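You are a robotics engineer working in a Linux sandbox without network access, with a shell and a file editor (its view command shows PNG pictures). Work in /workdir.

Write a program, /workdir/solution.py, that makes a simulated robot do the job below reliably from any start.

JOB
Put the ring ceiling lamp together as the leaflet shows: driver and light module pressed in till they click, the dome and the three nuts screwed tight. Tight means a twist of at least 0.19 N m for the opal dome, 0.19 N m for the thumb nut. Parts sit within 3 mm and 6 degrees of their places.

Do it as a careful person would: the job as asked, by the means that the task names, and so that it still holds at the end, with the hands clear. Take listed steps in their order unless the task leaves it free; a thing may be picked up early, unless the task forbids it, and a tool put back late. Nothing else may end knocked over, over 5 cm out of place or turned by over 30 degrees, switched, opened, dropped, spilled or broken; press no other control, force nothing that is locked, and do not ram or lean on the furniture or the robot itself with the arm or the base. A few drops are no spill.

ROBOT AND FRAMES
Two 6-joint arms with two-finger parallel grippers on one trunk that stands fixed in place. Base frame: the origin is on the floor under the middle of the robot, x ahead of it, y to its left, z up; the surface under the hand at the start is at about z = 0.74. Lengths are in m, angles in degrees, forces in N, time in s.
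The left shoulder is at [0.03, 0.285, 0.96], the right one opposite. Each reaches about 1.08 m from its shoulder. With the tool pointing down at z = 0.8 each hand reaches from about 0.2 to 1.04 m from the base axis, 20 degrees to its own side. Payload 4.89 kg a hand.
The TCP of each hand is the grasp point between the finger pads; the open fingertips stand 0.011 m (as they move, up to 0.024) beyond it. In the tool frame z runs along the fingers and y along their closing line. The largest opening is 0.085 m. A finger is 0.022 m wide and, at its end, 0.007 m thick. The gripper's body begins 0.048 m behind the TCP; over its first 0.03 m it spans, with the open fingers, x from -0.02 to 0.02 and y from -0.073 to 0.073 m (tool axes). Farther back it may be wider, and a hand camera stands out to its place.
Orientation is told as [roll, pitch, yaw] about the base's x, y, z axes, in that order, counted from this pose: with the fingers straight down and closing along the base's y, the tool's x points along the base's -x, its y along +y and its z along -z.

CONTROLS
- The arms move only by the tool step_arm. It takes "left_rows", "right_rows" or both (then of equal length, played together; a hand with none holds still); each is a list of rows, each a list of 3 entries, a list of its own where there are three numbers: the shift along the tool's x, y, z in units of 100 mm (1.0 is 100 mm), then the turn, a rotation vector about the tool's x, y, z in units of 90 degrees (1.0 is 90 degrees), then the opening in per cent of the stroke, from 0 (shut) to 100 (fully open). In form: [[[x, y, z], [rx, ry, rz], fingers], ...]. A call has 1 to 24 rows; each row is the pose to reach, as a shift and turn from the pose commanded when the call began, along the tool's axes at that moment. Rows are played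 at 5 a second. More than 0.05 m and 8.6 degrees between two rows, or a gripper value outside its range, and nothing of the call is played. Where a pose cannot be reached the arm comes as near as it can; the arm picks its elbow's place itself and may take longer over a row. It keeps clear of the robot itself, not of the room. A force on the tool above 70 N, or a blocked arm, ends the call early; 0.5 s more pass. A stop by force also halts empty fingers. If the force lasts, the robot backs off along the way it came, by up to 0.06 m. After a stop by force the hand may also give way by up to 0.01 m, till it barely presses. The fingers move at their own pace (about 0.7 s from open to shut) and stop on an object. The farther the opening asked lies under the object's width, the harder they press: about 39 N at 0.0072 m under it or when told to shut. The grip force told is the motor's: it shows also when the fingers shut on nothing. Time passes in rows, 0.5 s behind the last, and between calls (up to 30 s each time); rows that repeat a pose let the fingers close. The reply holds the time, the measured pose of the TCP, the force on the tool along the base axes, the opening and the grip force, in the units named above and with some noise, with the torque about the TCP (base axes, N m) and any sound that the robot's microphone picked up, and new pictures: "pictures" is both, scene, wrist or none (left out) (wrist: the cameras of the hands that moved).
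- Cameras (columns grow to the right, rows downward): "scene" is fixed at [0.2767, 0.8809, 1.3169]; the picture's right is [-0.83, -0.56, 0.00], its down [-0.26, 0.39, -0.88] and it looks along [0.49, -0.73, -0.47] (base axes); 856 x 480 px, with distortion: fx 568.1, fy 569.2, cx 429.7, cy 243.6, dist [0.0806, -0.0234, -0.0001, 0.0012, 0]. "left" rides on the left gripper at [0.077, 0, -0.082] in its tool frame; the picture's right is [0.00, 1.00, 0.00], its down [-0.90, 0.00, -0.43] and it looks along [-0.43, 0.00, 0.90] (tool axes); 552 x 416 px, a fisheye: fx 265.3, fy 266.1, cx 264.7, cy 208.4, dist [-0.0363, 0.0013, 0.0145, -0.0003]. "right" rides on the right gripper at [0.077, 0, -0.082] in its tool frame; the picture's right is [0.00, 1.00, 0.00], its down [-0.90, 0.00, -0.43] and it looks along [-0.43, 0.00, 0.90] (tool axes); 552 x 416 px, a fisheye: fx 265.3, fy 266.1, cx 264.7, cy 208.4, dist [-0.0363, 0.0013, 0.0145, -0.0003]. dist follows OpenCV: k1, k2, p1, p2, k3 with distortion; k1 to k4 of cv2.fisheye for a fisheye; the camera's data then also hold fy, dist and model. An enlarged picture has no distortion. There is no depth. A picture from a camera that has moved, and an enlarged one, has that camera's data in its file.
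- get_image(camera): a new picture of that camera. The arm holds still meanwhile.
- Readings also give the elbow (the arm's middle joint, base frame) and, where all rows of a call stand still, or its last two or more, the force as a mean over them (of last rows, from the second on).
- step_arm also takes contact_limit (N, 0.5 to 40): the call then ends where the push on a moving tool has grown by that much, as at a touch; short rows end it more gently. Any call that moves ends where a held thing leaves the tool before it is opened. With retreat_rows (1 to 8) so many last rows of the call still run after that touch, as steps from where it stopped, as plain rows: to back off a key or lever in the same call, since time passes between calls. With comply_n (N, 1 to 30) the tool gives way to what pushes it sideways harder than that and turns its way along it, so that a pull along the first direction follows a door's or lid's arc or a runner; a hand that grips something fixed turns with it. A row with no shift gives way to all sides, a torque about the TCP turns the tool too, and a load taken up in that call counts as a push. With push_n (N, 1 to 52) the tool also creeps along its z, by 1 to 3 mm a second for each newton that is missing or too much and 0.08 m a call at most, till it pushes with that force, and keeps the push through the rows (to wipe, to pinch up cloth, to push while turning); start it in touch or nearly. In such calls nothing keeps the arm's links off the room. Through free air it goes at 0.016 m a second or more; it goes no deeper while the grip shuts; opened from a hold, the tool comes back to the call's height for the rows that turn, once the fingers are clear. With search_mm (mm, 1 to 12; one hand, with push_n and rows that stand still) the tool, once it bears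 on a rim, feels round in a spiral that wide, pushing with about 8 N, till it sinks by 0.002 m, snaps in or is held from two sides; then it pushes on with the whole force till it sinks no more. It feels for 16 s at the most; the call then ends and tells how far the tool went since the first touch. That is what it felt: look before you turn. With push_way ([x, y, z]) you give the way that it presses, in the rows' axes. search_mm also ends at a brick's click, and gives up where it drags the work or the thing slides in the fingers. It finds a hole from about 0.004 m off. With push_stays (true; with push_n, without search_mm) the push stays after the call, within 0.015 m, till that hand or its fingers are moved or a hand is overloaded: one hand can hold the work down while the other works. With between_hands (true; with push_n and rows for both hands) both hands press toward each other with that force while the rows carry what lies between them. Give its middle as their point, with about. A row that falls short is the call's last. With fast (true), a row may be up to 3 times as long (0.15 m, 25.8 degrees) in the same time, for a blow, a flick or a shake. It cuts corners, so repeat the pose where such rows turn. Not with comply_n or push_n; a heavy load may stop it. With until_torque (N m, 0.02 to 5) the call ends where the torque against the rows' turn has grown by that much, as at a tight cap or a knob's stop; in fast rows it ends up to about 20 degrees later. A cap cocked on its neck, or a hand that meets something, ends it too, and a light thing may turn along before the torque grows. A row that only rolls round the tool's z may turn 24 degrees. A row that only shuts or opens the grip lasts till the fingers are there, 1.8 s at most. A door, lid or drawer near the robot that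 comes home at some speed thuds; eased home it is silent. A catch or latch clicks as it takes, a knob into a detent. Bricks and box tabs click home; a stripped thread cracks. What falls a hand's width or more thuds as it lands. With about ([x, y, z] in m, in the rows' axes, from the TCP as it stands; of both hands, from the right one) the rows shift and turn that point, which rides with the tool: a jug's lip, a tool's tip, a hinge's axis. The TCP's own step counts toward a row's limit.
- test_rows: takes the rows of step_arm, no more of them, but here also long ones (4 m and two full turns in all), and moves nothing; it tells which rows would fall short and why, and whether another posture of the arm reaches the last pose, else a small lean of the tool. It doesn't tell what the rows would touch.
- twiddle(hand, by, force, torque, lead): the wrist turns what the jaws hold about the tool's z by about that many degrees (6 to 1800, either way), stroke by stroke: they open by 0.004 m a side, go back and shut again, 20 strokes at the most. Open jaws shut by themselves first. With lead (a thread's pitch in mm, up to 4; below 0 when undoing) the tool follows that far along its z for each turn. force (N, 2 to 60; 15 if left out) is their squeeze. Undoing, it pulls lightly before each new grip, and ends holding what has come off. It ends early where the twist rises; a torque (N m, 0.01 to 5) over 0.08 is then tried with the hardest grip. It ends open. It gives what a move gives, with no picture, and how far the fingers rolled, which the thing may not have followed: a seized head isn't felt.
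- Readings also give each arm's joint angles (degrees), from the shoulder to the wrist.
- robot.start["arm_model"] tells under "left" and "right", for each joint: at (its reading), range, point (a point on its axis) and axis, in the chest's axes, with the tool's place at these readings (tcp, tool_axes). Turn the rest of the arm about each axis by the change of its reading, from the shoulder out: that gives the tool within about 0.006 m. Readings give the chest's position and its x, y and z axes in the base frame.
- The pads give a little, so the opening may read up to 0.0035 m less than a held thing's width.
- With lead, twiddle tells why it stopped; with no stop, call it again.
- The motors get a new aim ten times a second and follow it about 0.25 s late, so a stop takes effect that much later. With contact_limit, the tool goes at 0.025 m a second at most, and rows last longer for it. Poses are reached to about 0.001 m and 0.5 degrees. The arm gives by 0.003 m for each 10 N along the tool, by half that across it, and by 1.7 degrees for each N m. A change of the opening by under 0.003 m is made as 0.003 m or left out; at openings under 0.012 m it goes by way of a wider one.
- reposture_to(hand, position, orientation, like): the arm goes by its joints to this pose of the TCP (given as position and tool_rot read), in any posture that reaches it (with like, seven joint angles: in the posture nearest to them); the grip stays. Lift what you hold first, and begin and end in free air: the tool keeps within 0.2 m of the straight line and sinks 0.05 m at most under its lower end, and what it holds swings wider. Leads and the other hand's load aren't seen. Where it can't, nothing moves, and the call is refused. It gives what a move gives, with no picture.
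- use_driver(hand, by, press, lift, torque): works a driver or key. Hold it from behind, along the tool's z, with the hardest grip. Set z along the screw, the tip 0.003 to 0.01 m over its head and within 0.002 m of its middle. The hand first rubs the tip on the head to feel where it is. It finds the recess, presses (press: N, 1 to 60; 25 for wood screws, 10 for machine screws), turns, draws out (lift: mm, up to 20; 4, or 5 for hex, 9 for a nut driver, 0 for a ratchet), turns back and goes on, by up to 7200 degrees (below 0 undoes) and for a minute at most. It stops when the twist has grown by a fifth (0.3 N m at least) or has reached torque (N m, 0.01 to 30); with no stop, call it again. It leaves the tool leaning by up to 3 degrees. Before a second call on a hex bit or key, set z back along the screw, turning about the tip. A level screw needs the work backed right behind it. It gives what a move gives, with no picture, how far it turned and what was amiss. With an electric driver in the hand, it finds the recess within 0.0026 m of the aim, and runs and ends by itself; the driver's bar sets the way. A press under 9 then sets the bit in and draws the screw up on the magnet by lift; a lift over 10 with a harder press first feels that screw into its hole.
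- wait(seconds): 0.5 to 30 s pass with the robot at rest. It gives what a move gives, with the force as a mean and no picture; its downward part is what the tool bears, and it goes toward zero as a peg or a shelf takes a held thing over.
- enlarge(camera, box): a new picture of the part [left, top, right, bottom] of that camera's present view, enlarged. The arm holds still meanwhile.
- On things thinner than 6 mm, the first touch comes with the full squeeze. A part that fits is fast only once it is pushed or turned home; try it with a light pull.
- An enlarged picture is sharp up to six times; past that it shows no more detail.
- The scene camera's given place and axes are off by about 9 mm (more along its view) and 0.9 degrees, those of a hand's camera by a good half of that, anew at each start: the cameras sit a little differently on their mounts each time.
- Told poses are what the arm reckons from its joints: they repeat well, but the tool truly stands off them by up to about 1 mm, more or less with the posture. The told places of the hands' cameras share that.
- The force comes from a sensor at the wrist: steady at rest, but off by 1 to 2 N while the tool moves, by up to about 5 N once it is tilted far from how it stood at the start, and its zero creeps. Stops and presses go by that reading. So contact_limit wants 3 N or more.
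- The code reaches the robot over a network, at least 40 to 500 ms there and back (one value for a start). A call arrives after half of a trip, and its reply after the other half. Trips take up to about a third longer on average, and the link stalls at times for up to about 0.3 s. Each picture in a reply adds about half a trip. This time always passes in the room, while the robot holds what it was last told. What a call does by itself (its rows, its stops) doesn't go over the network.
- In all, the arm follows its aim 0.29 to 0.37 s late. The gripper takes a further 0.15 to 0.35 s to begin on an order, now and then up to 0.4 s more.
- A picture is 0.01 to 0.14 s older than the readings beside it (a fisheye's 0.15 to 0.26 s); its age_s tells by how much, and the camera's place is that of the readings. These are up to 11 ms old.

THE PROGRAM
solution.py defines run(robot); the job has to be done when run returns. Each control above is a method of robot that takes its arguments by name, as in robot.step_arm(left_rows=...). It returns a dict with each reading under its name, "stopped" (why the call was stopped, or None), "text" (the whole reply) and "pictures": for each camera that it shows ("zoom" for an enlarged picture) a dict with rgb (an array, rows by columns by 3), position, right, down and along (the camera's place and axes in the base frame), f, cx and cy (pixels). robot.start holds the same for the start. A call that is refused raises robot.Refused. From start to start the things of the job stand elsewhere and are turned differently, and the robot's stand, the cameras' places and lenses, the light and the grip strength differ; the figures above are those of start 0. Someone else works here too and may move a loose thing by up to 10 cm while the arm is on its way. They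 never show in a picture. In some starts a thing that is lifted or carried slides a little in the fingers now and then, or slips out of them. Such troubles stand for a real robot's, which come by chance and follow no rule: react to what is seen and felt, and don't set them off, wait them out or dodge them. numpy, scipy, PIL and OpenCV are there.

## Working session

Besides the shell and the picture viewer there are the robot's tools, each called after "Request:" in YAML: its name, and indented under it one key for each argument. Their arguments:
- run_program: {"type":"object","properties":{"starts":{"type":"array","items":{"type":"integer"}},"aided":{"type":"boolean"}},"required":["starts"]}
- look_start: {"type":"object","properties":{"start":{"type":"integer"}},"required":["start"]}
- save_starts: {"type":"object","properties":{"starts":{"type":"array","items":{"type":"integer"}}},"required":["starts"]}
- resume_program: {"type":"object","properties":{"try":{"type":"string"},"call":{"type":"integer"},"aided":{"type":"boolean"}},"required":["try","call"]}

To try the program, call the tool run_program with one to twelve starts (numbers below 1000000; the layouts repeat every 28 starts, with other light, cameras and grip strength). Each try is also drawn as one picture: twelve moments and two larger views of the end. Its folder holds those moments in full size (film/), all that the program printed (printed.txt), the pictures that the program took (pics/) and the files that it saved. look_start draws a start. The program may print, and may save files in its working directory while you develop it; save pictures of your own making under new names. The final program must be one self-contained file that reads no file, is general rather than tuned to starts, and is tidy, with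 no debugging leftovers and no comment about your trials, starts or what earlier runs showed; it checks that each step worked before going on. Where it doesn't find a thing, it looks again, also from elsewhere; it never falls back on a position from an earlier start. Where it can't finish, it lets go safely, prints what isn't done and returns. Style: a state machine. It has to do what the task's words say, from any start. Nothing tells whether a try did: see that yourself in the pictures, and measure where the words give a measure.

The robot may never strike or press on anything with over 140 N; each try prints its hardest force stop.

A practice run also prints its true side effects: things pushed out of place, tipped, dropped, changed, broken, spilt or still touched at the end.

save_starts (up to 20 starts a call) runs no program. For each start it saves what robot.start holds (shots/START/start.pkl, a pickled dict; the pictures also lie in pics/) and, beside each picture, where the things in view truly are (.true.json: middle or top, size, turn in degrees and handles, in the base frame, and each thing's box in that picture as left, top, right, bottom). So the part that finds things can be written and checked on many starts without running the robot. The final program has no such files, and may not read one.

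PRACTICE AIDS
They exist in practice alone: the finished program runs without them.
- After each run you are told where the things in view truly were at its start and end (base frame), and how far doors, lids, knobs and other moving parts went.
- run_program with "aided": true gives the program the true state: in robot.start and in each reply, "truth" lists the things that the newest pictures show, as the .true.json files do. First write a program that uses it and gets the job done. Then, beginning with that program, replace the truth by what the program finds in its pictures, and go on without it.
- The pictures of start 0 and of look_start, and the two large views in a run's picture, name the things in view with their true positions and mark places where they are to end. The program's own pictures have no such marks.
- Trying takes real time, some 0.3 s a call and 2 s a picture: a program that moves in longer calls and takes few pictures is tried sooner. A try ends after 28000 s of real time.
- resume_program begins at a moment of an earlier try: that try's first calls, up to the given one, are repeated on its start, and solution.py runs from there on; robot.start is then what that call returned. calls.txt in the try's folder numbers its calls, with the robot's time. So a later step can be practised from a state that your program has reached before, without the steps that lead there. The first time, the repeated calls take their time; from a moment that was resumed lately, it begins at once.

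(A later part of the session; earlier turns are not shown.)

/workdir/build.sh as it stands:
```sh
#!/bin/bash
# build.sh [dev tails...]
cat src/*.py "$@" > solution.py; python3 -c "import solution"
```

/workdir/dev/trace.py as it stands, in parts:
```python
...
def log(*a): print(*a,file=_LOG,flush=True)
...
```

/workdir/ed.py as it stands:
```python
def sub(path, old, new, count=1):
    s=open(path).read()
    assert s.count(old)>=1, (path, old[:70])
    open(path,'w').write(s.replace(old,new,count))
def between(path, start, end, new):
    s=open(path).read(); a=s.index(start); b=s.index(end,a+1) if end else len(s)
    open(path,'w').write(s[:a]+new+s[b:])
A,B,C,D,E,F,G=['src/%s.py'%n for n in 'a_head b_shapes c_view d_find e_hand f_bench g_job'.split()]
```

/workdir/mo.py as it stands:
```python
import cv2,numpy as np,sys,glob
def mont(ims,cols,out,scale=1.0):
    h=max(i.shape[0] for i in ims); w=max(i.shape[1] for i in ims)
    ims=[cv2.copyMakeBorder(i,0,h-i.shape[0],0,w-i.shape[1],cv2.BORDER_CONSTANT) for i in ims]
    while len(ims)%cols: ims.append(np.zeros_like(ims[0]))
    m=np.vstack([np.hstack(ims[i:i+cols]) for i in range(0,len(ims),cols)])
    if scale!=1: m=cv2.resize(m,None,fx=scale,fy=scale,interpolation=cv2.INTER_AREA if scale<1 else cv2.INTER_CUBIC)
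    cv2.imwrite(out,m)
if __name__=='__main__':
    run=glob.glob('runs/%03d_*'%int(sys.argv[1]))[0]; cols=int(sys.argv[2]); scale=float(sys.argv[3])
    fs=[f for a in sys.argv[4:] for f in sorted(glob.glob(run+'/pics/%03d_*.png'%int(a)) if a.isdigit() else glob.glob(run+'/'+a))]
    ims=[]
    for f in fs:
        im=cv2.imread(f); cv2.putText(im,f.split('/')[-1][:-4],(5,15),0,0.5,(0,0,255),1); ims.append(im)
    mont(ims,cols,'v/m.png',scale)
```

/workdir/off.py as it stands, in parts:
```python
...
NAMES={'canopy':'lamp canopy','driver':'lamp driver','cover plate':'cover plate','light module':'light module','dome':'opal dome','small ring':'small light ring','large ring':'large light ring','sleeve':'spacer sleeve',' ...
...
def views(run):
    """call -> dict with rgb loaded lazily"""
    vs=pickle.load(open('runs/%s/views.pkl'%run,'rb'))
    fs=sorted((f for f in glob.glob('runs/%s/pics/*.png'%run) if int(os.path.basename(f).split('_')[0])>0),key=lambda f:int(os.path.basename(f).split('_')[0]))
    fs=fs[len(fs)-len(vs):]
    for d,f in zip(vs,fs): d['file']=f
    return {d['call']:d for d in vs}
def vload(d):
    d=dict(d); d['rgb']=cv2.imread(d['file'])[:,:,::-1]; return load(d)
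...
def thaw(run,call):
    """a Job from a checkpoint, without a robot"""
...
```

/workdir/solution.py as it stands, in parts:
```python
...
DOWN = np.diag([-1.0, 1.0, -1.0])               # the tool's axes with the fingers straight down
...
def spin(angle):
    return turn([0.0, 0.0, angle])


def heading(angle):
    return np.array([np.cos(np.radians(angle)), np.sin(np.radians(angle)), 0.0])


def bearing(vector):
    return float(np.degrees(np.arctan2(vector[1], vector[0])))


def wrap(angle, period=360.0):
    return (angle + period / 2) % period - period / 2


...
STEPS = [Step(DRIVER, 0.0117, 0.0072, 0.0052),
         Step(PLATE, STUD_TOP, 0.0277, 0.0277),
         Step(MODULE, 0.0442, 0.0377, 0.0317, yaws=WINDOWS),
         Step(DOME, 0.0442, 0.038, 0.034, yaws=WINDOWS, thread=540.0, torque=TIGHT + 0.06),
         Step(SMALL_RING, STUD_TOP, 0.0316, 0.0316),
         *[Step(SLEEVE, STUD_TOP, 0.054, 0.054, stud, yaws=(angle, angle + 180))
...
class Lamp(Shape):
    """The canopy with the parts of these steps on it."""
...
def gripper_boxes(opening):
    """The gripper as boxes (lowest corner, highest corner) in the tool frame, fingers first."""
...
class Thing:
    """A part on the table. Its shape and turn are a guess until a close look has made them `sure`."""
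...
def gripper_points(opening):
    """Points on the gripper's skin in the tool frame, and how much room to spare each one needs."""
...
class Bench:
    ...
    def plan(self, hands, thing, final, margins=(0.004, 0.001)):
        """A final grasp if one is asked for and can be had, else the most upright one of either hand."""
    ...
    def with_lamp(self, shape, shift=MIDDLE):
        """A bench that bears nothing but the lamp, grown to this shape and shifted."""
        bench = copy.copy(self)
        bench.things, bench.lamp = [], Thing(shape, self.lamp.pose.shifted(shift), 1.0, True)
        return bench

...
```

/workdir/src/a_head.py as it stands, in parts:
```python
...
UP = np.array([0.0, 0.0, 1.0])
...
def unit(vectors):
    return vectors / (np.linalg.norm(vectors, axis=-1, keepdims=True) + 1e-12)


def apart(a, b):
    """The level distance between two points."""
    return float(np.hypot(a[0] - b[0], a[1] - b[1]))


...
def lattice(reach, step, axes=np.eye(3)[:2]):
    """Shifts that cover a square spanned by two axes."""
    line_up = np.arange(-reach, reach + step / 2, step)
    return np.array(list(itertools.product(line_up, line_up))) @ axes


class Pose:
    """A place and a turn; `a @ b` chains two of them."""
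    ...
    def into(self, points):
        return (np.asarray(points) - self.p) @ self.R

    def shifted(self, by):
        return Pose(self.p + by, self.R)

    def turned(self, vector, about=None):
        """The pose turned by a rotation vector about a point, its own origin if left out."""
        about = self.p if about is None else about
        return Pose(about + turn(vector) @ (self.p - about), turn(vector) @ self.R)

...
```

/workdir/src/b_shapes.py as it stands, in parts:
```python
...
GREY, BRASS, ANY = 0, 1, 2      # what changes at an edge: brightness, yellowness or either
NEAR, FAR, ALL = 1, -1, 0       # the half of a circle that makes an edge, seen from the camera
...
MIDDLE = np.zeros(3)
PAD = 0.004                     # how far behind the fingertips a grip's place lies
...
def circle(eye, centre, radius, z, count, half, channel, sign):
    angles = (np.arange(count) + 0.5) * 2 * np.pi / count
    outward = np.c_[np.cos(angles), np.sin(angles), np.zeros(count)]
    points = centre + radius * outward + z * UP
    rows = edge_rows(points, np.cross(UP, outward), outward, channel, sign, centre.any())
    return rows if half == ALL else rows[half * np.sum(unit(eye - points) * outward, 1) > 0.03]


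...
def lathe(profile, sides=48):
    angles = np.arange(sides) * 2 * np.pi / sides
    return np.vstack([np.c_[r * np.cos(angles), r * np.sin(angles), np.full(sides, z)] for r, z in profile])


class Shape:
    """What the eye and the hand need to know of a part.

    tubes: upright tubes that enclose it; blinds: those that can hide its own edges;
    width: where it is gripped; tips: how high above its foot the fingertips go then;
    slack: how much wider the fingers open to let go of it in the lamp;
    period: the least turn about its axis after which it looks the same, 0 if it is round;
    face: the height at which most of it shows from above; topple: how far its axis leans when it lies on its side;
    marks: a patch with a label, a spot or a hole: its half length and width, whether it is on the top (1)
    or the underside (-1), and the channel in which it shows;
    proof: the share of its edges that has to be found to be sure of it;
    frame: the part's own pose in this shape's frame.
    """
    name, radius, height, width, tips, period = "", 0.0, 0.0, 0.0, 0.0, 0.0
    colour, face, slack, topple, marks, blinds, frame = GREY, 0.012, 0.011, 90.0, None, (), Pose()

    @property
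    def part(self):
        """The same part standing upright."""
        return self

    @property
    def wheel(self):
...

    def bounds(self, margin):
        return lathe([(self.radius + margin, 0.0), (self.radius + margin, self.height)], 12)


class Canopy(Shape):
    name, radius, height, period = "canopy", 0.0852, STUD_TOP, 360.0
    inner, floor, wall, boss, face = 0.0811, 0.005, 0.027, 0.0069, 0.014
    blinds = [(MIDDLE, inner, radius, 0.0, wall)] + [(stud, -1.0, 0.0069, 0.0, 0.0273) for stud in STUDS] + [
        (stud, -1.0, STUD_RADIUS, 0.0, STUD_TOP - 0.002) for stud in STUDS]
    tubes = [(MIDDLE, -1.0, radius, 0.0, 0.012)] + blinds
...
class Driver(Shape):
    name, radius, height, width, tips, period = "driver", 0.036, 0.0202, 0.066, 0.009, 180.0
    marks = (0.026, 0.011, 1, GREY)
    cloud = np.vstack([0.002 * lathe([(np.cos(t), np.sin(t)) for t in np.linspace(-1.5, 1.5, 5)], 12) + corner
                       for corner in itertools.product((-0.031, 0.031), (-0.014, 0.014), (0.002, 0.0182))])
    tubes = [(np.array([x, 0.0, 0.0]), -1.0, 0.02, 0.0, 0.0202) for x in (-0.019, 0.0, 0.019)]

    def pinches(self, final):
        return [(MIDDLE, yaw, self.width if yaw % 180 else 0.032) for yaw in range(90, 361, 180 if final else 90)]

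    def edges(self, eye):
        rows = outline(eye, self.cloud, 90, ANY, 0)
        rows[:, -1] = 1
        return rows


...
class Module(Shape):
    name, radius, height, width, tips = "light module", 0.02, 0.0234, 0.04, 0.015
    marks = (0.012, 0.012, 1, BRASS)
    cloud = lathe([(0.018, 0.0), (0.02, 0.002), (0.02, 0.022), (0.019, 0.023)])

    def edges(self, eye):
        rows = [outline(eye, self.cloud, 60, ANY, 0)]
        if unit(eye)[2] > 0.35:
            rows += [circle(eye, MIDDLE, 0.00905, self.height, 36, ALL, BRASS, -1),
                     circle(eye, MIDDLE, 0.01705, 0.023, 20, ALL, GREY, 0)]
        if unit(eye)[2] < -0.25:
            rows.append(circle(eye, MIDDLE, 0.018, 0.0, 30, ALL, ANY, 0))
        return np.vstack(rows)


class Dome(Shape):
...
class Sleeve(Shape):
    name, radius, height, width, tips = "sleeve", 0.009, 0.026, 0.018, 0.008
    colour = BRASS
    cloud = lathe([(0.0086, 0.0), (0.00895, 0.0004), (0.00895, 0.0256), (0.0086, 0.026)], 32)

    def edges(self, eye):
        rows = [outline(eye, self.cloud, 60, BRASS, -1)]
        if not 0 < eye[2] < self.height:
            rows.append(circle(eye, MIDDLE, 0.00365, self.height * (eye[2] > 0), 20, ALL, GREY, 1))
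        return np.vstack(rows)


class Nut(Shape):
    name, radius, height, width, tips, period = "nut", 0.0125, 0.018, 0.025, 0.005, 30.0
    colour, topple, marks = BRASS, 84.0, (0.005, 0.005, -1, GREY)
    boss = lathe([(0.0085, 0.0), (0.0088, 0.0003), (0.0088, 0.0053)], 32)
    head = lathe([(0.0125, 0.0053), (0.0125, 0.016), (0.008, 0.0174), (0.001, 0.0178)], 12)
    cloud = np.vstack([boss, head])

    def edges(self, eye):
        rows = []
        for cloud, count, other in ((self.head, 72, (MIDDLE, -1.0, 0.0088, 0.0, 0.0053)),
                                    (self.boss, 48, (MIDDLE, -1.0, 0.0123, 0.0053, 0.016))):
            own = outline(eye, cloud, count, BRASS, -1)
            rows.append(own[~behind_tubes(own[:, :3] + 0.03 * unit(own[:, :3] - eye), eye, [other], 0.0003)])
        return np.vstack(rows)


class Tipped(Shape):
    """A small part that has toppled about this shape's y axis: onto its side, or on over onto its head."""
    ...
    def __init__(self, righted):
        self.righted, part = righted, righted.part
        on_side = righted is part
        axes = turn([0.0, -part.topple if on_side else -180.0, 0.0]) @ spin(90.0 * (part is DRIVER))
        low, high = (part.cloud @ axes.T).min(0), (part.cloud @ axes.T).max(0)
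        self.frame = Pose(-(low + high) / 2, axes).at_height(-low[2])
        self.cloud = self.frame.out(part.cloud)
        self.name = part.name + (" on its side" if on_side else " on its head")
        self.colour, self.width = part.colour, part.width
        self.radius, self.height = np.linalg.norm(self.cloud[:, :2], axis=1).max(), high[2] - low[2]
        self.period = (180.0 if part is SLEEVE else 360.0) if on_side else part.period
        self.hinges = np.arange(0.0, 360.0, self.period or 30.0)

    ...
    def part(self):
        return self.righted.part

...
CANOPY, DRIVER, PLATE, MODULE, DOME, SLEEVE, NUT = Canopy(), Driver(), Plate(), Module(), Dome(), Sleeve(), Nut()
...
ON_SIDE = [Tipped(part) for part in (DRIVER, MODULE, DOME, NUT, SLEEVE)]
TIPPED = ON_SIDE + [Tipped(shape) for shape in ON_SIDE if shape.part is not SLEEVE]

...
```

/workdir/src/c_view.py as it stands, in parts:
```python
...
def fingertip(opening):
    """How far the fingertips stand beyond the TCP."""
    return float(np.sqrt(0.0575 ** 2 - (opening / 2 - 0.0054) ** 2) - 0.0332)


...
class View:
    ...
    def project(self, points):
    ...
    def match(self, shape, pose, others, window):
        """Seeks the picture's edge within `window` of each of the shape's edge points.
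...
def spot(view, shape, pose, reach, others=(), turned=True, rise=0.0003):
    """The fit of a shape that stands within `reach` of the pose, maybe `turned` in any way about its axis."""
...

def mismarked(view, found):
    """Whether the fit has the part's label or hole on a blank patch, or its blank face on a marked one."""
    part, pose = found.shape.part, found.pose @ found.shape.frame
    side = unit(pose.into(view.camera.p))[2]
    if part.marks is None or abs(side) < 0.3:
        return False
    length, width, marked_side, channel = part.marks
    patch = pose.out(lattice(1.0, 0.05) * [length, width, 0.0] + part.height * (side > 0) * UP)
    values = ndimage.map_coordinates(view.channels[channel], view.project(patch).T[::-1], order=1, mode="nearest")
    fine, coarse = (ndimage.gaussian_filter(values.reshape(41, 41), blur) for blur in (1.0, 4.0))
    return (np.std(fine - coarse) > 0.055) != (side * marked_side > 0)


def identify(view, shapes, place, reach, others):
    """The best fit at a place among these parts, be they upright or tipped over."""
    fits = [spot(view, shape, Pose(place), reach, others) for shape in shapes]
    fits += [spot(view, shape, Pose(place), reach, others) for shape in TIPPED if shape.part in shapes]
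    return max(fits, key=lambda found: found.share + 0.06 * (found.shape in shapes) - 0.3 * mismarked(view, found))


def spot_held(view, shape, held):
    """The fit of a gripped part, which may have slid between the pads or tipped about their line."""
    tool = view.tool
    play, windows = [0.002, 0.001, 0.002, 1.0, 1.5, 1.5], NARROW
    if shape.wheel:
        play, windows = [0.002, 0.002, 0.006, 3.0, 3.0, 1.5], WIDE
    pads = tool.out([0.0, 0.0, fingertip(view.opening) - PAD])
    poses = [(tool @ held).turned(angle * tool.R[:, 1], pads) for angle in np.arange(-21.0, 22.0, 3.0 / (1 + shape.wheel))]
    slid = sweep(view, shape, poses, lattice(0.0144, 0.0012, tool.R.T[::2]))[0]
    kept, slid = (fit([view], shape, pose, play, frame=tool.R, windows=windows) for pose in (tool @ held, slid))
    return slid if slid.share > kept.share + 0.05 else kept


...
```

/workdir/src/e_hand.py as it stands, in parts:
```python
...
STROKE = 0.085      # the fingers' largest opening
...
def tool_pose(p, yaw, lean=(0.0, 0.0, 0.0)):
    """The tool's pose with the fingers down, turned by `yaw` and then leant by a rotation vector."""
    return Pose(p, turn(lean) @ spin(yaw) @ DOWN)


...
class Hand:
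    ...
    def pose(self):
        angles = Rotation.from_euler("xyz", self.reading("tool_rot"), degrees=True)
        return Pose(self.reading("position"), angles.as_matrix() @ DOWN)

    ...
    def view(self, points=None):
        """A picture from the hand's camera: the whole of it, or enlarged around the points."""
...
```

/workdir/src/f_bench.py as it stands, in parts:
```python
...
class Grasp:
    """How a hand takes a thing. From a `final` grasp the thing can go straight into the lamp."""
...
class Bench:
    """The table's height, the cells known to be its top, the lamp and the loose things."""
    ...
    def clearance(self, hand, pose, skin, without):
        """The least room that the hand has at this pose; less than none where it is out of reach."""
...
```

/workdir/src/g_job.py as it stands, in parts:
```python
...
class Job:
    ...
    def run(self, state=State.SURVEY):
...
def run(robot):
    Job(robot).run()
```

View /workdir/v/m.png

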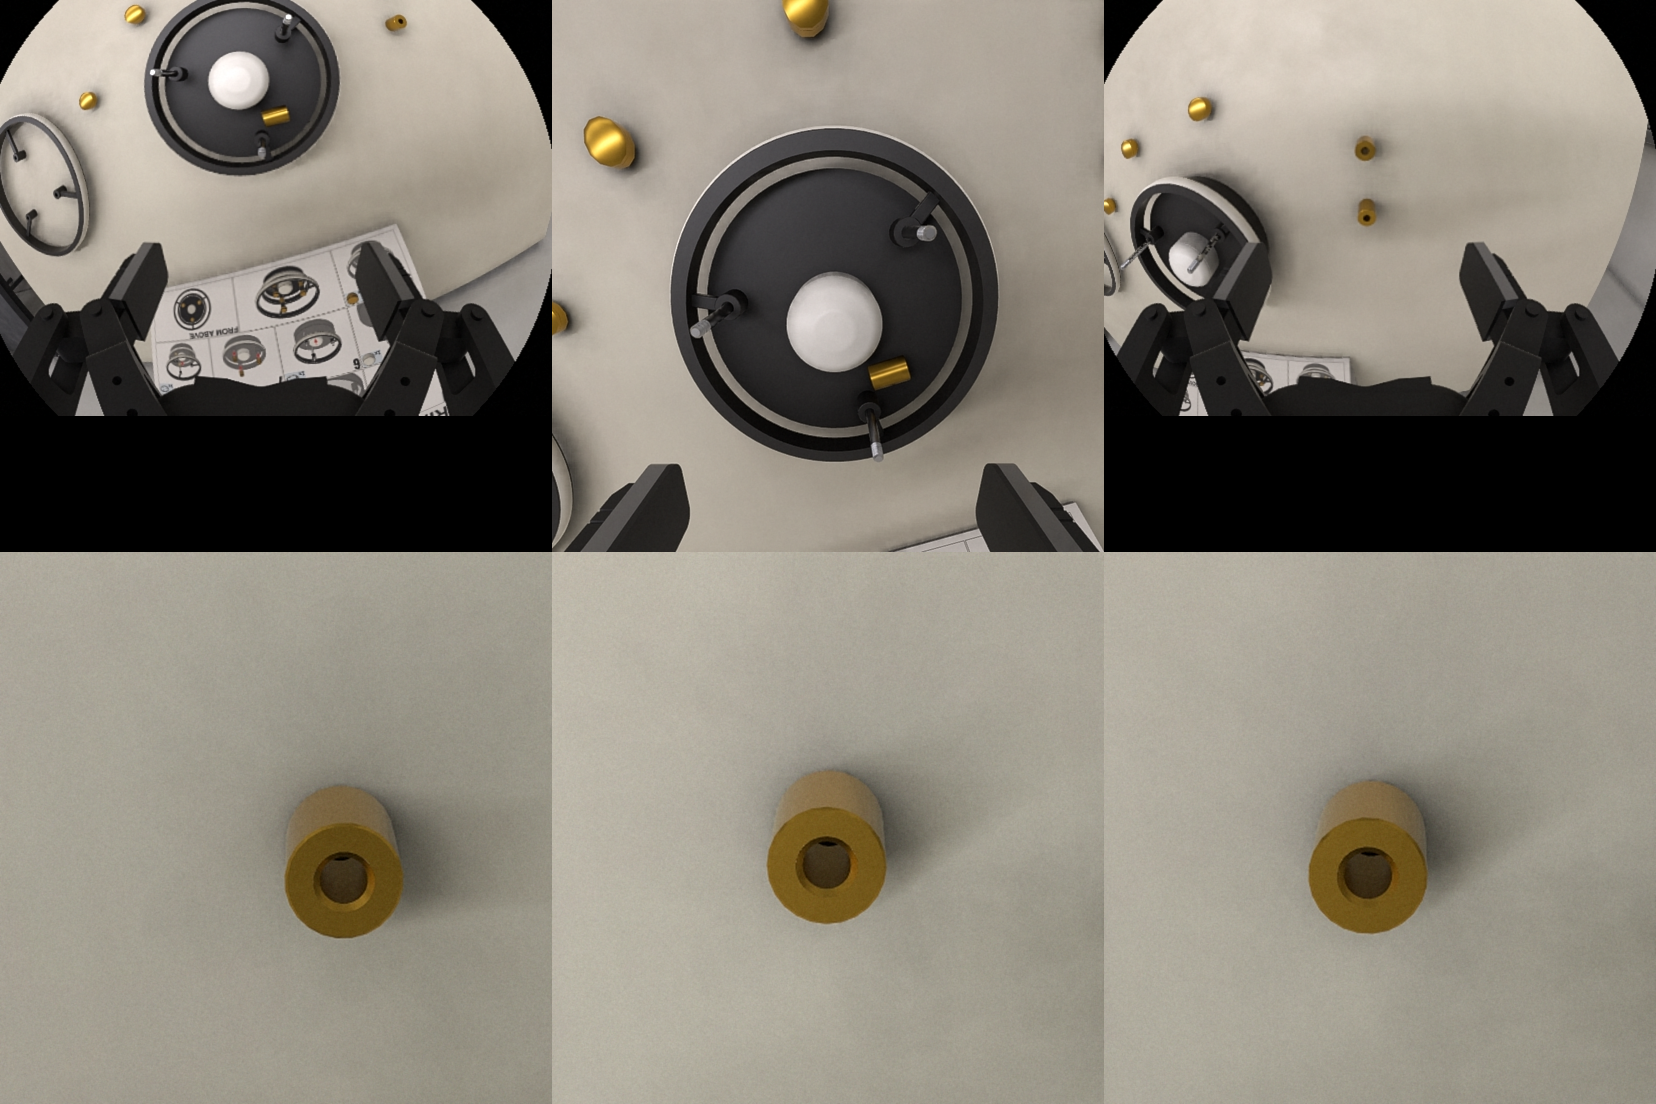

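```bash
cd /workdir
python - <<'E'
from ed import *
sub(B,"""        if not 0 < eye[2] < self.height:
            rows.append(circle(eye, MIDDLE, 0.00365, self.height * (eye[2] > 0), 20, ALL, GREY, 1))
""","""        if eye[2] > self.height:
            rows.append(circle(eye, MIDDLE, self.bore, self.height, 20, ALL, GREY, 1))
        if eye[2] < 0.0:
            rows += [circle(eye, MIDDLE, self.bore, 0.001, 20, ALL, ANY, 0),
                     circle(eye, MIDDLE, self.countersink, 0.0, 40, ALL, ANY, 0)]
""")
sub(B,"""    colour = BRASS
    cloud = lathe([(0.0086""","""    colour, bore, countersink = BRASS, 0.00365, 0.00465
    cloud = lathe([(0.0086""")
sub(B,"self.period = (180.0 if part is SLEEVE else 360.0) if on_side else part.period","self.period = 360.0 if on_side else part.period")
sub(B,"[Tipped(shape) for shape in ON_SIDE if shape.part is not SLEEVE]","[Tipped(shape) for shape in ON_SIDE]")
between(C,"def identify(","\n\ndef spot_held",'''def identify(view, shapes, place, reach, others):
    """The best fit at a place among these parts, be they upright or tipped over."""
    def evidence(found):
        return found.count * (found.share - 0.5 + 0.06 * (found.shape in shapes) - 0.3 * mismarked(view, found))

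    fits = [spot(view, shape, Pose(place), reach, others) for shape in shapes]
    fits += [spot(view, shape, Pose(place), reach, others) for shape in TIPPED if shape.part in shapes]
    fits += [spot(view, found.shape, found.pose.turned(180.0 * UP), 0.0024, others, turned=False)
             for found in fits if found.shape in ON_SIDE]
    return max(fits, key=evidence)
''')
E
./build.sh dev/common.py; cat > t4.py <<'E'
from off import *
from multiprocessing import Pool
import re, solution as S
def one(run):
    out=[]; V=views(run)
    for l in open('runs/%s/log.txt'%run):
        m=re.match(r'\s+f\d+ pic(\d+) identify (.*?) \((\S+) (\S+) (\S+) .* sh (\S+)',l)
        if not m or not re.match(PAT,m.group(2)): continue
        c=int(m.group(1)); d=V[c]
        v=vload(d); tr=[t for t in d['truth'] or [] if t['name'] in('thumb nut','spacer sleeve','lamp driver','opal dome','light module')]
        p=np.array([float(m.group(3))/1000,float(m.group(4))/1000,.74])
        t=min(tr,key=lambda t:apart(t['centre'],p),default=None)
        if t is None or apart(t['centre'],p)>.03: t=dict(name='none',tilt=0,centre=p)
        shapes=[NUT,SLEEVE] if re.match('nut|sleeve',m.group(2)) else [DRIVER,MODULE,DOME]
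        fits=[]; sp=S.spot
        def rec(*a,**k): fits.append(sp(*a,**k)); return fits[-1]
        S.spot=rec; f=S.identify(v,shapes,p,.016,()); S.spot=sp
        ev=lambda x:x.count*(x.share-.5+.06*(x.shape in shapes)-.3*mismarked(v,x))
        fits.sort(key=lambda x:-ev(x))
        out.append((run[4:],c,t['name'],t['tilt'],[(x.shape.name,round(float(x.share),2),int(ev(x)),round(x.pose.yaw)) for x in fits[:2]]))
    return out
PAT=sys.argv[1]
if __name__=='__main__':
    R=sum(Pool(2).map(one,[r[5:] for a in sys.argv[2:] for r in sorted(glob.glob('runs/%s*'%a))]),[])
    ok=collections.defaultdict(list)
    for r in R:
        if r[2]=='none': ok['none'].append(r[4][0][1])
        elif r[3]<10 and NAMES.get(r[4][0][0])==r[2] and r[4][0][1]>.8 and r[4][0][2]>r[4][1][2]+8: ok[r[2]].append((r[4][0][1],r[4][0][2]-r[4][1][2]))
        else: print(*r)
    for k,v in ok.items(): print(k,len(v),np.min(v,0),np.max(v,0))
E
time python t4.py sleeve 029 030 | cut -c1-170
```

```text
start12 370 spacer sleeve 90 [('sleeve on its side', 1.0, 40, 8), ('sleeve on its side', 0.8, 36, -172)]
start12 398 spacer sleeve 0 [('sleeve', 0.97, 42, 0), ('sleeve on its head', 0.82, 38, 0)]
start57 255 spacer sleeve 0 [('sleeve', 0.97, 42, 0), ('sleeve on its head', 0.84, 41, 0)]
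start57 287 spacer sleeve 0 [('sleeve', 0.99, 43, 0), ('sleeve on its head', 0.84, 41, 0)]
start57 321 spacer sleeve 0 [('sleeve', 0.97, 42, 0), ('sleeve on its head', 0.82, 38, 0)]
start58 52 spacer sleeve 0 [('sleeve on its head', 0.88, 46, 0), ('sleeve', 0.97, 42, 0)]
start58 376 spacer sleeve 0 [('sleeve on its head', 0.88, 46, 0), ('sleeve', 0.99, 43, 0)]
start58 409 spacer sleeve 0 [('sleeve on its head', 0.93, 51, 0), ('sleeve', 0.99, 43, 0)]
start58 435 spacer sleeve 0 [('sleeve', 1.0, 44, 0), ('sleeve on its head', 0.83, 40, 0)]
start58 468 spacer sleeve 0 [('sleeve on its head', 0.91, 49, 0), ('sleeve', 0.99, 43, 0)]
start58 496 spacer sleeve 90 [('sleeve on its side', 0.96, 55, 120), ('sleeve on its side', 0.86, 29, -60)]
start58 511 spacer sleeve 90 [('sleeve on its side', 0.95, 53, 120), ('sleeve on its side', 0.86, 29, -60)]
start58 536 spacer sleeve 90 [('sleeve on its side', 0.88, 45, 90), ('sleeve on its side', 0.82, 25, -90)]
start58 584 spacer sleeve 90 [('sleeve on its side', 0.91, 49, 99), ('sleeve on its side', 0.89, 30, -81)]
start58 608 spacer sleeve 180 [('sleeve on its head', 0.97, 57, 1), ('sleeve', 0.91, 37, 0)]
start58 663 spacer sleeve 180 [('sleeve on its head', 0.97, 57, -1), ('sleeve', 0.94, 39, 0)]
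start58 823 spacer sleeve 180 [('sleeve on its head', 0.97, 57, 0), ('sleeve', 0.94, 39, 0)]
start58 867 spacer sleeve 180 [('sleeve on its head', 0.98, 57, 0), ('sleeve', 0.94, 39, 0)]
start60 372 spacer sleeve 0 [('sleeve', 0.97, 42, 0), ('sleeve on its head', 0.85, 42, -1)]
start60 405 spacer sleeve 0 [('sleeve', 1.0, 44, 0), ('sleeve on its head', 0.85, 42, 0)]
start60 438 spacer sleeve 0 [('sleeve', 0.97, 42, 0), ('sleeve on its head', 0.8, 36, -1)]
start61 323 spacer sleeve 0 [('sleeve', 0.97, 42, 0), ('sleeve on its head', 0.84, 41, 0)]
start61 445 spacer sleeve 0 [('sleeve on its head', 0.88, 45, 0), ('sleeve', 0.97, 42, 0)]
start61 478 spacer sleeve 0 [('sleeve on its head', 0.91, 49, 0), ('sleeve', 0.99, 43, 0)]
start61 509 spacer sleeve 0 [('sleeve on its head', 0.93, 52, 0), ('sleeve', 0.97, 42, 0)]
start62 257 spacer sleeve 0 [('sleeve on its head', 0.87, 44, 0), ('sleeve', 0.97, 42, 0)]
start62 290 spacer sleeve 0 [('sleeve on its head', 0.92, 49, 0), ('sleeve', 0.99, 43, 0)]
start62 320 spacer sleeve 0 [('sleeve', 0.99, 43, 0), ('sleeve on its head', 0.84, 41, 0)]
start64 330 spacer sleeve 0 [('sleeve', 0.96, 41, 0), ('sleeve on its head', 0.79, 34, 0)]
start64 361 spacer sleeve 0 [('sleeve', 0.97, 42, 0), ('sleeve on its head', 0.78, 34, 0)]
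start66 323 spacer sleeve 0 [('sleeve on its head', 0.88, 45, -1), ('sleeve', 0.97, 42, -1)]
start66 356 spacer sleeve 0 [('sleeve on its head', 0.87, 44, 0), ('sleeve', 0.99, 43, 0)]
start66 387 spacer sleeve 0 [('sleeve', 0.97, 42, 0), ('sleeve on its head', 0.84, 41, 0)]
start66 412 spacer sleeve 0 [('sleeve on its head', 0.91, 49, 1), ('sleeve', 0.99, 43, 0)]
start66 443 spacer sleeve 90 [('sleeve on its side', 0.95, 36, 48), ('sleeve on its side', 0.75, 30, -132)]
start66 460 spacer sleeve 90 [('sleeve on its side', 1.0, 40, 48), ('sleeve on its side', 0.82, 38, -132)]
start66 482 spacer sleeve 90 [('sleeve on its side', 0.83, 40, -131), ('sleeve on its side', 1.0, 40, 48)]
start66 510 spacer sleeve 0 [('sleeve on its head', 0.92, 49, 0), ('sleeve', 0.99, 43, 0)]
start67 459 spacer sleeve 0 [('sleeve', 0.96, 41, 0), ('sleeve on its head', 0.8, 36, -1)]
start68 268 spacer sleeve 0 [('sleeve on its head', 0.92, 49, 0), ('sleeve', 0.99, 43, 0)]
start68 302 spacer sleeve 0 [('sleeve on its head', 0.88, 46, 0), ('sleeve', 0.97, 42, 0)]
start68 335 spacer sleeve 0 [('sleeve', 0.99, 43, 0), ('sleeve on its head', 0.84, 41, 0)]
start69 333 spacer sleeve 0 [('sleeve on its head', 0.87, 44, 0), ('sleeve', 0.97, 42, 0)]
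start69 366 spacer sleeve 0 [('sleeve on its head', 0.86, 42, 0), ('sleeve', 0.97, 42, 0)]
start69 399 spacer sleeve 0 [('sleeve', 0.99, 43, 0), ('sleeve on its head', 0.81, 37, 0)]
spacer sleeve 12 [0.93 9.  ] [ 1. 23.]
none 3 0.97 0.99
real	0m39.987s
user	1m19.119s
sys	0m0.160s
```

```bash
cd /workdir; cat > t5.py <<'E'
from off import *
import re
H=[s for s in TIPPED if s.name=='sleeve on its head'][0]
res=[]; ims=[]
for run in sorted(glob.glob('runs/030*')+glob.glob('runs/025*')):
    run=run[5:]; V=views(run); n=0
    for l in open('runs/%s/log.txt'%run):
        m=re.match(r'\s+f\d+ pic(\d+) identify sleeve \((\S+) (\S+) (\S+) .* sh (\S+)',l)
        if not m or float(m.group(5))<.8: continue
        c=int(m.group(1)); d=V[c]; v=vload(d); p=np.array([float(m.group(k))/1000 for k in (2,3,4)])
        head=run=='030_start58' and c>600
        if not head and n>=2: continue
        n+=1; o=[]
        for sh in (SLEEVE,H):
            f=spot(v,sh,Pose(p),.002); pose=Pose(f.pose.p)
            def ring(r): 
                pts=pose.out(lathe([(r,.026)],48)); return ndimage.map_coordinates(v.channels[0],v.project(pts).T[::-1],order=1)
            band=lambda rs:ndimage.gaussian_filter1d(np.mean([ring(r) for r in rs],0),1.5,mode='wrap')
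            dd=band([.0042,.0043,.0044])-band([.0049,.0051,.0053])
            o+=[np.abs(dd).mean(),dd.std()]
        res.append((head,run[4:],c,np.round(o,3)))
for r in res:
    if r[0]: print(r)
u=np.array([r[3] for r in res if not r[0]]); print(len(u),u.mean(0),np.sort(u,0)[-4:])
E
python t5.py
```

```text
(True, 'start58', 608, array([0.281, 0.299, 0.28 , 0.3  ], dtype=float32))
(True, 'start58', 663, array([0.286, 0.256, 0.285, 0.254], dtype=float32))
(True, 'start58', 720, array([0.302, 0.252, 0.302, 0.25 ], dtype=float32))
(True, 'start58', 767, array([0.282, 0.251, 0.28 , 0.251], dtype=float32))
(True, 'start58', 823, array([0.288, 0.249, 0.288, 0.247], dtype=float32))
(True, 'start58', 867, array([0.286, 0.244, 0.285, 0.244], dtype=float32))
48 [0.00514583 0.00602083 0.00527083 0.006     ] [[0.008 0.01  0.008 0.009]
 [0.008 0.01  0.008 0.01 ]
 [0.009 0.011 0.009 0.011]
 [0.012 0.014 0.011 0.013]]
```

```bash
cd /workdir; python - <<'E'
from ed import *
sub(B,"self.countersink, 0.0, 40, ALL","self.countersink, 0.0, 20, ALL")
sub(B,"""marks: a patch with a label, a spot or a hole: its half length and width, whether it is on the top (1)
    or the underside (-1), and the channel in which it shows;""","""marked: whether a label, a spot or a hole tells its top (1) or its underside (-1) from the other face;
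    patch: half the length and width of a patch around that mark, and the channel in which it shows;""")
sub(B,"colour, face, slack, topple, marks, blinds, frame = GREY, 0.012, 0.011, 90.0, None, (), Pose()","colour, face, slack, topple, marked, patch, blinds, frame = GREY, 0.012, 0.011, 90.0, 0, (), (), Pose()")
sub(B,"marks = (0.026, 0.011, 1, GREY)","marked, patch = 1, (0.026, 0.011, GREY)")
sub(B,"marks = (0.012, 0.012, 1, BRASS)","marked, patch = 1, (0.012, 0.012, BRASS)")
sub(B,"colour, topple, marks = BRASS, 84.0, (0.005, 0.005, -1, GREY)","colour, topple, marked, patch = BRASS, 84.0, -1, (0.005, 0.005, GREY)")
sub(B,"colour, bore, countersink = BRASS, 0.00365, 0.00465","colour, marked, bore, countersink = BRASS, -1, 0.00365, 0.00465")
sub(B,"""    def bounds(self, margin):
        return lathe([(self.radius + margin, 0.0), (self.radius + margin, self.height)], 12)
""","""    def bounds(self, margin):
        return lathe([(self.radius + margin, 0.0), (self.radius + margin, self.height)], 12)

    def bears_mark(self, shade):
        \"\"\"Whether a face shows the mark; `shade` reads one of a picture's channels at points of that face.\"\"\"
        length, width, channel = self.patch
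        values = shade(lattice(1.0, 0.05) * [length, width, 0.0], channel).reshape(41, 41)
        return np.std(ndimage.gaussian_filter(values, 1.0) - ndimage.gaussian_filter(values, 4.0)) > 0.055
""")
sub(B,"""self.countersink, 0.0, 20, ALL, ANY, 0)]
        return np.vstack(rows)
""","""self.countersink, 0.0, 20, ALL, ANY, 0)]
        return np.vstack(rows)

    def bears_mark(self, shade):
        inside, outside = (shade(lathe([(self.countersink + off, 0.0)]), GREY) for off in (-0.0003, 0.0005))
        return np.mean(np.abs(inside - outside)) > 0.1
""")
between(C,"def mismarked(","\n\ndef spot_held",'''def mismarked(view, found):
    """Whether the fit has the part's marked face where a blank one shows, or the other way round."""
    part, pose = found.shape.part, found.pose @ found.shape.frame
    side = unit(pose.into(view.camera.p))[2]

    def shade(points, channel):
        pixels = view.project(pose.out(points + part.height * (side > 0) * UP))
        return ndimage.map_coordinates(view.channels[channel], pixels.T[::-1], order=1, mode="nearest")

    return bool(part.marked) and abs(side) > 0.3 and part.bears_mark(shade) != (side * part.marked > 0)


def identify(view, shapes, place, reach, others):
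    """The best fit at a place among these parts, be they upright or tipped over."""
    fits = [spot(view, shape, Pose(place), reach, others)
            for shape in shapes + [shape for shape in TIPPED if shape.part in shapes]]
    fits += [spot(view, found.shape, found.pose.turned(180.0 * UP), 0.0024, others, turned=False)
             for found in fits if found.shape in ON_SIDE]
    return max(fits, key=lambda found: found.share + 0.06 * (found.shape in shapes) - 0.3 * mismarked(view, found))
''')
s=open('t4.py').read()
s=s.replace("ev=lambda x:x.count*(x.share-.5+.06*(x.shape in shapes)-.3*mismarked(v,x))","ev=lambda x:100*(x.share+.06*(x.shape in shapes)-.3*mismarked(v,x))")
open('t4.py','w').write(s)
E
./build.sh dev/common.py; time python t4.py . 029 030 027_start7 028| cut -c1-170
```

```text
start12 370 spacer sleeve 90 [('sleeve on its side', 1.0, 100, 8), ('sleeve on its side', 0.86, 86, -172)]
start58 496 spacer sleeve 90 [('sleeve on its side', 0.94, 94, 120), ('sleeve on its side', 0.86, 86, -60)]
start58 511 spacer sleeve 90 [('sleeve on its side', 0.93, 93, 120), ('sleeve on its side', 0.86, 86, -60)]
start58 536 spacer sleeve 90 [('sleeve on its side', 0.88, 88, 90), ('sleeve on its side', 0.82, 82, -90)]
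start58 584 spacer sleeve 90 [('sleeve on its side', 0.89, 89, 99), ('sleeve on its side', 0.89, 88, -81)]
start58 608 spacer sleeve 180 [('sleeve on its head', 0.98, 98, 1), ('sleeve', 0.91, 67, 0)]
start58 663 spacer sleeve 180 [('sleeve on its head', 0.97, 97, -1), ('sleeve', 0.94, 69, 0)]
start58 823 spacer sleeve 180 [('sleeve on its head', 0.98, 98, 0), ('sleeve', 0.94, 69, 0)]
start58 867 spacer sleeve 180 [('sleeve on its head', 0.98, 98, 0), ('sleeve', 0.94, 69, 0)]
start66 443 spacer sleeve 90 [('sleeve on its side', 0.95, 95, 48), ('sleeve on its side', 0.86, 86, -132)]
start66 460 spacer sleeve 90 [('sleeve on its side', 1.0, 100, 48), ('sleeve on its side', 0.78, 78, -132)]
start66 482 spacer sleeve 90 [('sleeve on its side', 1.0, 100, 48), ('sleeve on its side', 0.92, 92, -131)]
start7 80 lamp driver 90 [('driver on its side', 1.0, 100, -9), ('driver on its side', 1.0, 100, 171)]
start7 103 lamp driver 90 [('driver on its side', 0.99, 98, 82), ('driver on its side', 0.96, 95, -98)]
start7 130 lamp driver 180 [('driver on its head', 0.98, 97, 51), ('driver', 0.97, 72, 141)]
start7 154 lamp driver 90 [('driver on its side', 0.98, 97, -99), ('driver on its side', 0.96, 95, 81)]
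start7 304 light module 180 [('light module on its head', 0.87, 86, 0), ('light module on its side', 0.42, 42, 167)]
start7 312 light module 180 [('light module on its head', 0.92, 92, 0), ('light module on its side', 0.4, 40, -163)]
start7 339 light module 91 [('light module on its side', 0.82, 81, -90), ('light module on its side', 0.82, 81, 90)]
start7 348 light module 91 [('light module on its side', 0.82, 81, 90), ('light module on its side', 0.77, 76, -90)]
start7 368 light module 91 [('light module on its side', 0.83, 83, 90), ('light module on its side', 0.77, 76, -90)]
start7 372 light module 91 [('light module on its side', 0.87, 86, 90), ('light module on its side', 0.83, 83, -90)]
start7 410 light module 91 [('light module on its side', 0.87, 86, 90), ('light module on its side', 0.8, 80, -90)]
start7 339 light module 91 [('light module on its side', 0.82, 81, 90), ('light module on its side', 0.8, 80, -90)]
spacer sleeve 45 [ 0.93 38.  ] [ 1. 57.]
thumb nut 81 [ 0.88 32.  ] [ 1. 54.]
none 60 0.04 0.99
lamp driver 18 [ 0.97 24.  ] [ 1. 37.]
light module 17 [ 0.88 47.  ] [ 1. 65.]
opal dome 23 [ 0.94 48.  ] [ 1. 76.]
real	4m23.514s
user	7m20.879s
sys	0m0.431s
```

```bash
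cd /workdir; python - <<'E'
from ed import *
between(E,"    points, spare = [], []\n    for index, (low, high)","\n\nclass Stopped",'''    points, spare = [], []
    for index, (low, high) in enumerate(gripper_boxes(opening)):
        step, room = (0.005, 0.0) if index < 12 else (0.012, 0.006)
        box = np.array(list(itertools.product(*(np.linspace(a, b, int((b - a) / step) + 2) for a, b in zip(low, high)))))
        points.append(box[np.any((box == low) | (box == high), 1)])
        spare.append(np.full(len(points[-1]), room))
    return np.vstack(points), np.concatenate(spare)
''')
E
./build.sh dev/common.py; cat > t6.py <<'E'
from off import *
from multiprocessing import Pool
import solution as S
SH={s.name:s for s in TIPPED+[NUT,SLEEVE,MODULE,DOME,DRIVER]}
def one(a):
    name,k,seed=a; rng=np.random.default_rng(seed); shape=SH[name]
    b=job.bench.with_lamp(Lamp(STEPS[:k])); b.lamp.pose=b.lamp.pose.turned(rng.uniform(0,360)*UP); fl=.0311 if k>1 else .005
    for _ in range(2000):
        r=np.sqrt(rng.uniform(0,.088**2)); p=b.lamp.pose.out(r*heading(rng.uniform(0,360))+fl*UP); pose=Pose(p,spin(rng.uniform(0,360)))
        pts=b.lamp.pose.into(pose.out(np.vstack([shape.cloud,shape.cloud*.5+shape.cloud.mean(0)/2])))
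        hit=False
        for c,i,o,lo,hi in b.lamp.shape.tubes:
            d=np.hypot(*(pts-c)[:,:2].T)
            if hi>fl+.008 and ((d>i)&(d<o)&(pts[:,2]>lo)&(pts[:,2]<hi)).any() or hi>fl+.008 and lo<fl+.01 and i<0 and apart(c,pts.mean(0))<o+.008: hit=True; break
        if not hit and r<.08: break
    else: return None
    t=Thing(shape,pose,1,True); b.things=[t]; t0=time.time()
    g=b.plan((job.left,),t,False)
    loc=b.lamp.pose.into(p)
    return (g is not None, g and round(Pose(R=g.pose.R@DOWN).tilt), round(r*1000), round(abs(wrap(bearing(loc)-90,120))), time.time()-t0)
job=thaw('030_start64',326)
if __name__=='__main__':
    print(len(gripper_points(.03)[0]))
    for name,k in (('sleeve on its side',5),('sleeve on its side',7),('sleeve',6),('nut',9),('nut on its side',9),('nut on its side',11),('nut on its head',10),('light module',2),('light module on its side',2),('driver',0)):
        R=[r for r in Pool(2).map(one,[(name,k,s) for s in range(24)]) if r]
        print(name,k,'%d/%d'%(sum(r[0] for r in R),len(R)),'leans',sorted(r[1] for r in R if r[0])[::3],'fail',[r[2:4] for r in R if not r[0]][:9],'%.1fs'%max(r[4] for r in R))
E
time python t6.py
```

```text
4316
sleeve on its side 5 4/24 leans [0, 25] fail [(46, 45), (49, 58), (48, 37), (55, 24), (63, 21), (55, 33), (52, 43), (48, 16), (54, 51)] 0.5s
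sleeve on its side 7 3/24 leans [0] fail [(46, 45), (49, 58), (48, 37), (55, 24), (63, 21), (55, 33), (52, 43), (48, 16), (54, 51)] 0.5s
sleeve 6 15/24 leans [0, 10, 15, 20, 25] fail [(63, 21), (79, 24), (48, 16), (47, 7), (40, 32), (53, 26), (79, 34), (41, 49), (70, 44)] 2.2s
nut 9 4/24 leans [10, 10] fail [(46, 45), (49, 58), (48, 37), (43, 42), (63, 21), (55, 33), (52, 43), (48, 16), (47, 7)] 4.2s
nut on its side 9 2/24 leans [5] fail [(49, 58), (48, 37), (43, 42), (63, 21), (55, 33), (52, 43), (48, 16), (54, 51), (61, 53)] 0.9s
nut on its side 11 0/24 leans [] fail [(46, 45), (49, 58), (48, 37), (43, 42), (63, 21), (55, 33), (52, 43), (48, 16), (54, 51)] 0.9s
nut on its head 10 2/24 leans [10] fail [(46, 45), (49, 58), (48, 37), (43, 42), (63, 21), (55, 33), (52, 43), (48, 16), (47, 7)] 4.9s
light module 2 24/24 leans [0, 0, 0, 0, 10, 10, 15, 15] fail [] 0.7s
light module on its side 2 24/24 leans [0, 0, 0, 0, 0, 0, 0, 15] fail [] 0.2s
driver 0 15/24 leans [0, 5, 10, 15, 40] fail [(48, 37), (20, 48), (52, 43), (43, 3), (63, 41), (58, 51), (60, 46), (30, 15), (41, 48)] 0.3s
real	2m30.869s
user	4m46.340s
sys	0m0.190s
```

```bash
cd /workdir; cat > t7.py <<'E'
from t6 import *
import t6
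SL=float(sys.argv[1]); OFF=eval(sys.argv[2])
S.Dome.tubes=[(MIDDLE,-1.,r,0.,h) for r,h in ((.0292,.03),(.0267,.0335),(.0237,.0365),(.0197,.04))]
def plan(self,hands,thing,final):
    hand=hands[0]; shape=thing.shape; skins={}
    for least in (.001,):
      for lean in range(0,46,9):
        for yaw in range(0,360,15):
            w=round(np.ptp(shape.cloud@heading(yaw+90)),3); op=w+SL
            if op>STROKE: continue
            if w not in skins: skins[w]=gripper_points(op)
            for tilt in {lean,-lean}:
              for off in OFF:
                tool=tool_pose(thing.pose.out(off*heading(yaw)+(.004+.011*np.sin(np.radians(lean))+PAD*np.cos(np.radians(lean)))*UP),thing.pose.yaw+yaw,tilt*heading(thing.pose.yaw+yaw+90))
                g=Grasp(hand,tool.shifted(-tool.R[:,2]*(fingertip(w)-PAD)),w,False)
                if self.clearance(hand,g.pose,skins[w],thing)>least: return g
S.Bench.plan=plan
for name,k in (('sleeve on its side',6),('nut on its side',10),('nut',10)):
    R=[r for r in Pool(2).map(one,[(name,k,s) for s in range(24)]) if r]
    print(name,k,'%d/%d'%(sum(r[0] for r in R),len(R)),'leans',sorted(r[1] for r in R if r[0])[::3],'fail',[r[2:4] for r in R if not r[0]][:9],'%.1fs'%max(r[4] for r in R))
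E
python t7.py 0.018 [0]; python t7.py 0.008 [0]; python t7.py 0.008 [0,-.007,.007]
```

```text
sleeve on its side 6 11/24 leans [0, 9, 18, 27] fail [(48, 37), (55, 24), (63, 21), (55, 33), (63, 41), (53, 26), (47, 37), (67, 37), (69, 55)] 0.7s
nut on its side 10 3/24 leans [9] fail [(46, 45), (49, 58), (48, 37), (43, 42), (63, 21), (55, 33), (52, 43), (48, 16), (54, 51)] 1.1s
nut 10 2/24 leans [9] fail [(46, 45), (49, 58), (48, 37), (43, 42), (63, 21), (55, 33), (52, 43), (48, 16), (54, 51)] 1.2s
sleeve on its side 6 10/24 leans [0, 0, 9, 18] fail [(48, 37), (55, 24), (63, 21), (55, 33), (48, 16), (63, 41), (53, 26), (47, 37), (67, 37)] 0.7s
nut on its side 10 4/24 leans [9, 18] fail [(46, 45), (49, 58), (48, 37), (43, 42), (63, 21), (55, 33), (52, 43), (48, 16), (54, 51)] 1.2s
nut 10 5/24 leans [0, 9] fail [(46, 45), (49, 58), (48, 37), (43, 42), (63, 21), (55, 33), (52, 43), (48, 16), (54, 51)] 1.2s
sleeve on its side 6 16/24 leans [0, 0, 0, 9, 9, 18] fail [(55, 24), (63, 21), (55, 33), (48, 16), (63, 41), (53, 26), (67, 37), (60, 26)] 2.0s
nut on its side 10 9/24 leans [0, 9, 9] fail [(46, 45), (48, 37), (63, 21), (55, 33), (48, 16), (63, 41), (53, 26), (45, 60), (67, 37)] 3.5s
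nut 10 12/24 leans [0, 9, 9, 9] fail [(63, 21), (55, 33), (48, 16), (47, 7), (63, 41), (53, 26), (45, 60), (67, 37), (67, 39)] 3.6s
```

```bash
cd /workdir; cat > t7.py <<'E'
from t6 import *
import t6
SL=float(sys.argv[1]); OFF=eval(sys.argv[2]); SIDE=eval(sys.argv[3]); X=float(sys.argv[4]); LEAST=float(sys.argv[5])
S.Dome.tubes=[(MIDDLE,-1.,r,0.,h) for r,h in ((.0292,.03),(.0267,.0335),(.0237,.0365),(.0197,.04))]
def gp(opening):
    tip, pad = fingertip(opening), opening / 2
    half = [((-0.011, pad, tip - 0.008), (0.011, pad + 0.008, tip)),
            ((-0.011, pad, tip - 0.038), (0.011, pad + 0.015, tip - 0.007)),
            ((-0.020, pad + 0.002, tip - 0.046), (0.020, pad + 0.017, tip - 0.036)),
            ((-X, 0.6 * pad, tip - 0.064), (X, pad + 0.034, tip - 0.044)),
            ((-0.020, 0.6 * pad, tip - 0.064), (0.020, pad + 0.017, tip - 0.044)),
            ((-X, 0.3 * pad, tip - 0.082), (X, 0.6 * pad + 0.051, tip - 0.064)),
            ((-0.020, 0.3 * pad, tip - 0.082), (0.020, 0.6 * pad + 0.02, tip - 0.064)),
            ((-X, 0.0, -0.105), (X, 0.074, tip - 0.082))]
    boxes = half + [((a[0], -b[1], a[2]), (b[0], -a[1], b[2])) for a, b in half]+list(gripper_boxes(opening)[12:])
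    points, spare = [], []
    for index, (low, high) in enumerate(boxes):
        step, room = (0.005, 0.0) if index < 16 else (0.012, 0.006)
        box = np.array(list(itertools.product(*(np.linspace(a, b, int((b - a) / step) + 2) for a, b in zip(low, high)))))
        points.append(box[np.any((box == low) | (box == high), 1)])
        spare.append(np.full(len(points[-1]), room))
    return np.vstack(points), np.concatenate(spare)
def plan(self,hands,thing,final):
    hand=hands[0]; shape=thing.shape; skins={}
    for side in SIDE:
      for lean in range(0,46,9):
        for yaw in range(0,360,15):
            w=round(np.ptp(shape.cloud@heading(yaw+90)),3); op=w+SL
            if op>STROKE: continue
            if w not in skins: skins[w]=gp(op)
            for tilt in {lean,-lean}:
              for off in OFF:
                h=.004+.011*np.sin(np.radians(lean))+PAD*np.cos(np.radians(lean))+(op/2)*abs(np.sin(np.radians(side)))
                tool=tool_pose(thing.pose.out(off*heading(yaw)+h*UP),thing.pose.yaw+yaw,tilt*heading(thing.pose.yaw+yaw+90)+side*heading(thing.pose.yaw+yaw))
                g=Grasp(hand,tool.shifted(-tool.R[:,2]*(fingertip(w)-PAD)),w,False)
                if self.clearance(hand,g.pose,skins[w],thing)>LEAST: return g
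S.Bench.plan=plan
o=[]
for name,k in (('sleeve on its side',6),('nut on its side',10)):
    R=[r for r in Pool(2).map(one,[(name,k,s) for s in range(24)]) if r]
    o+=[name,'%d/%d'%(sum(r[0] for r in R),len(R)),[r[2:4] for r in R if not r[0]][:4],'%.1fs'%max(r[4] for r in R)]
print(sys.argv[1:],*o)
E
python t7.py 0.008 [0,-.007,.007] [0] .014 .001; python t7.py 0.008 [0,-.007,.007] [0] .02 -.003;  python t7.py 0.008 [0,-.007,.007] [0,15,-15] .02 .001; python t7.py 0.008 [0,-.007,.007] [0,15,-15] .014 .001; python t7.py 0.008 [0,-.01,.01] [0] .014 -.002
```

```text
['0.008', '[0,-.007,.007]', '[0]', '.014', '.001'] sleeve on its side 16/24 [(55, 24), (63, 21), (55, 33), (48, 16)] 2.2s nut on its side 15/24 [(63, 21), (55, 33), (48, 16), (63, 41)] 3.9s
['0.008', '[0,-.007,.007]', '[0]', '.02', '-.003'] sleeve on its side 24/24 [] 0.2s nut on its side 22/24 [(63, 21), (67, 37)] 4.4s
['0.008', '[0,-.007,.007]', '[0,15,-15]', '.02', '.001'] sleeve on its side 21/24 [(63, 21), (53, 26), (67, 37)] 7.3s nut on its side 11/24 [(46, 45), (48, 37), (63, 21), (55, 33)] 12.8s
['0.008', '[0,-.007,.007]', '[0,15,-15]', '.014', '.001'] sleeve on its side 22/24 [(63, 21), (53, 26)] 6.0s nut on its side 19/24 [(63, 21), (48, 16), (53, 26), (67, 37)] 10.5s
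['0.008', '[0,-.01,.01]', '[0]', '.014', '-.002'] sleeve on its side 24/24 [] 0.3s nut on its side 22/24 [(67, 37), (60, 26)] 3.5s
```

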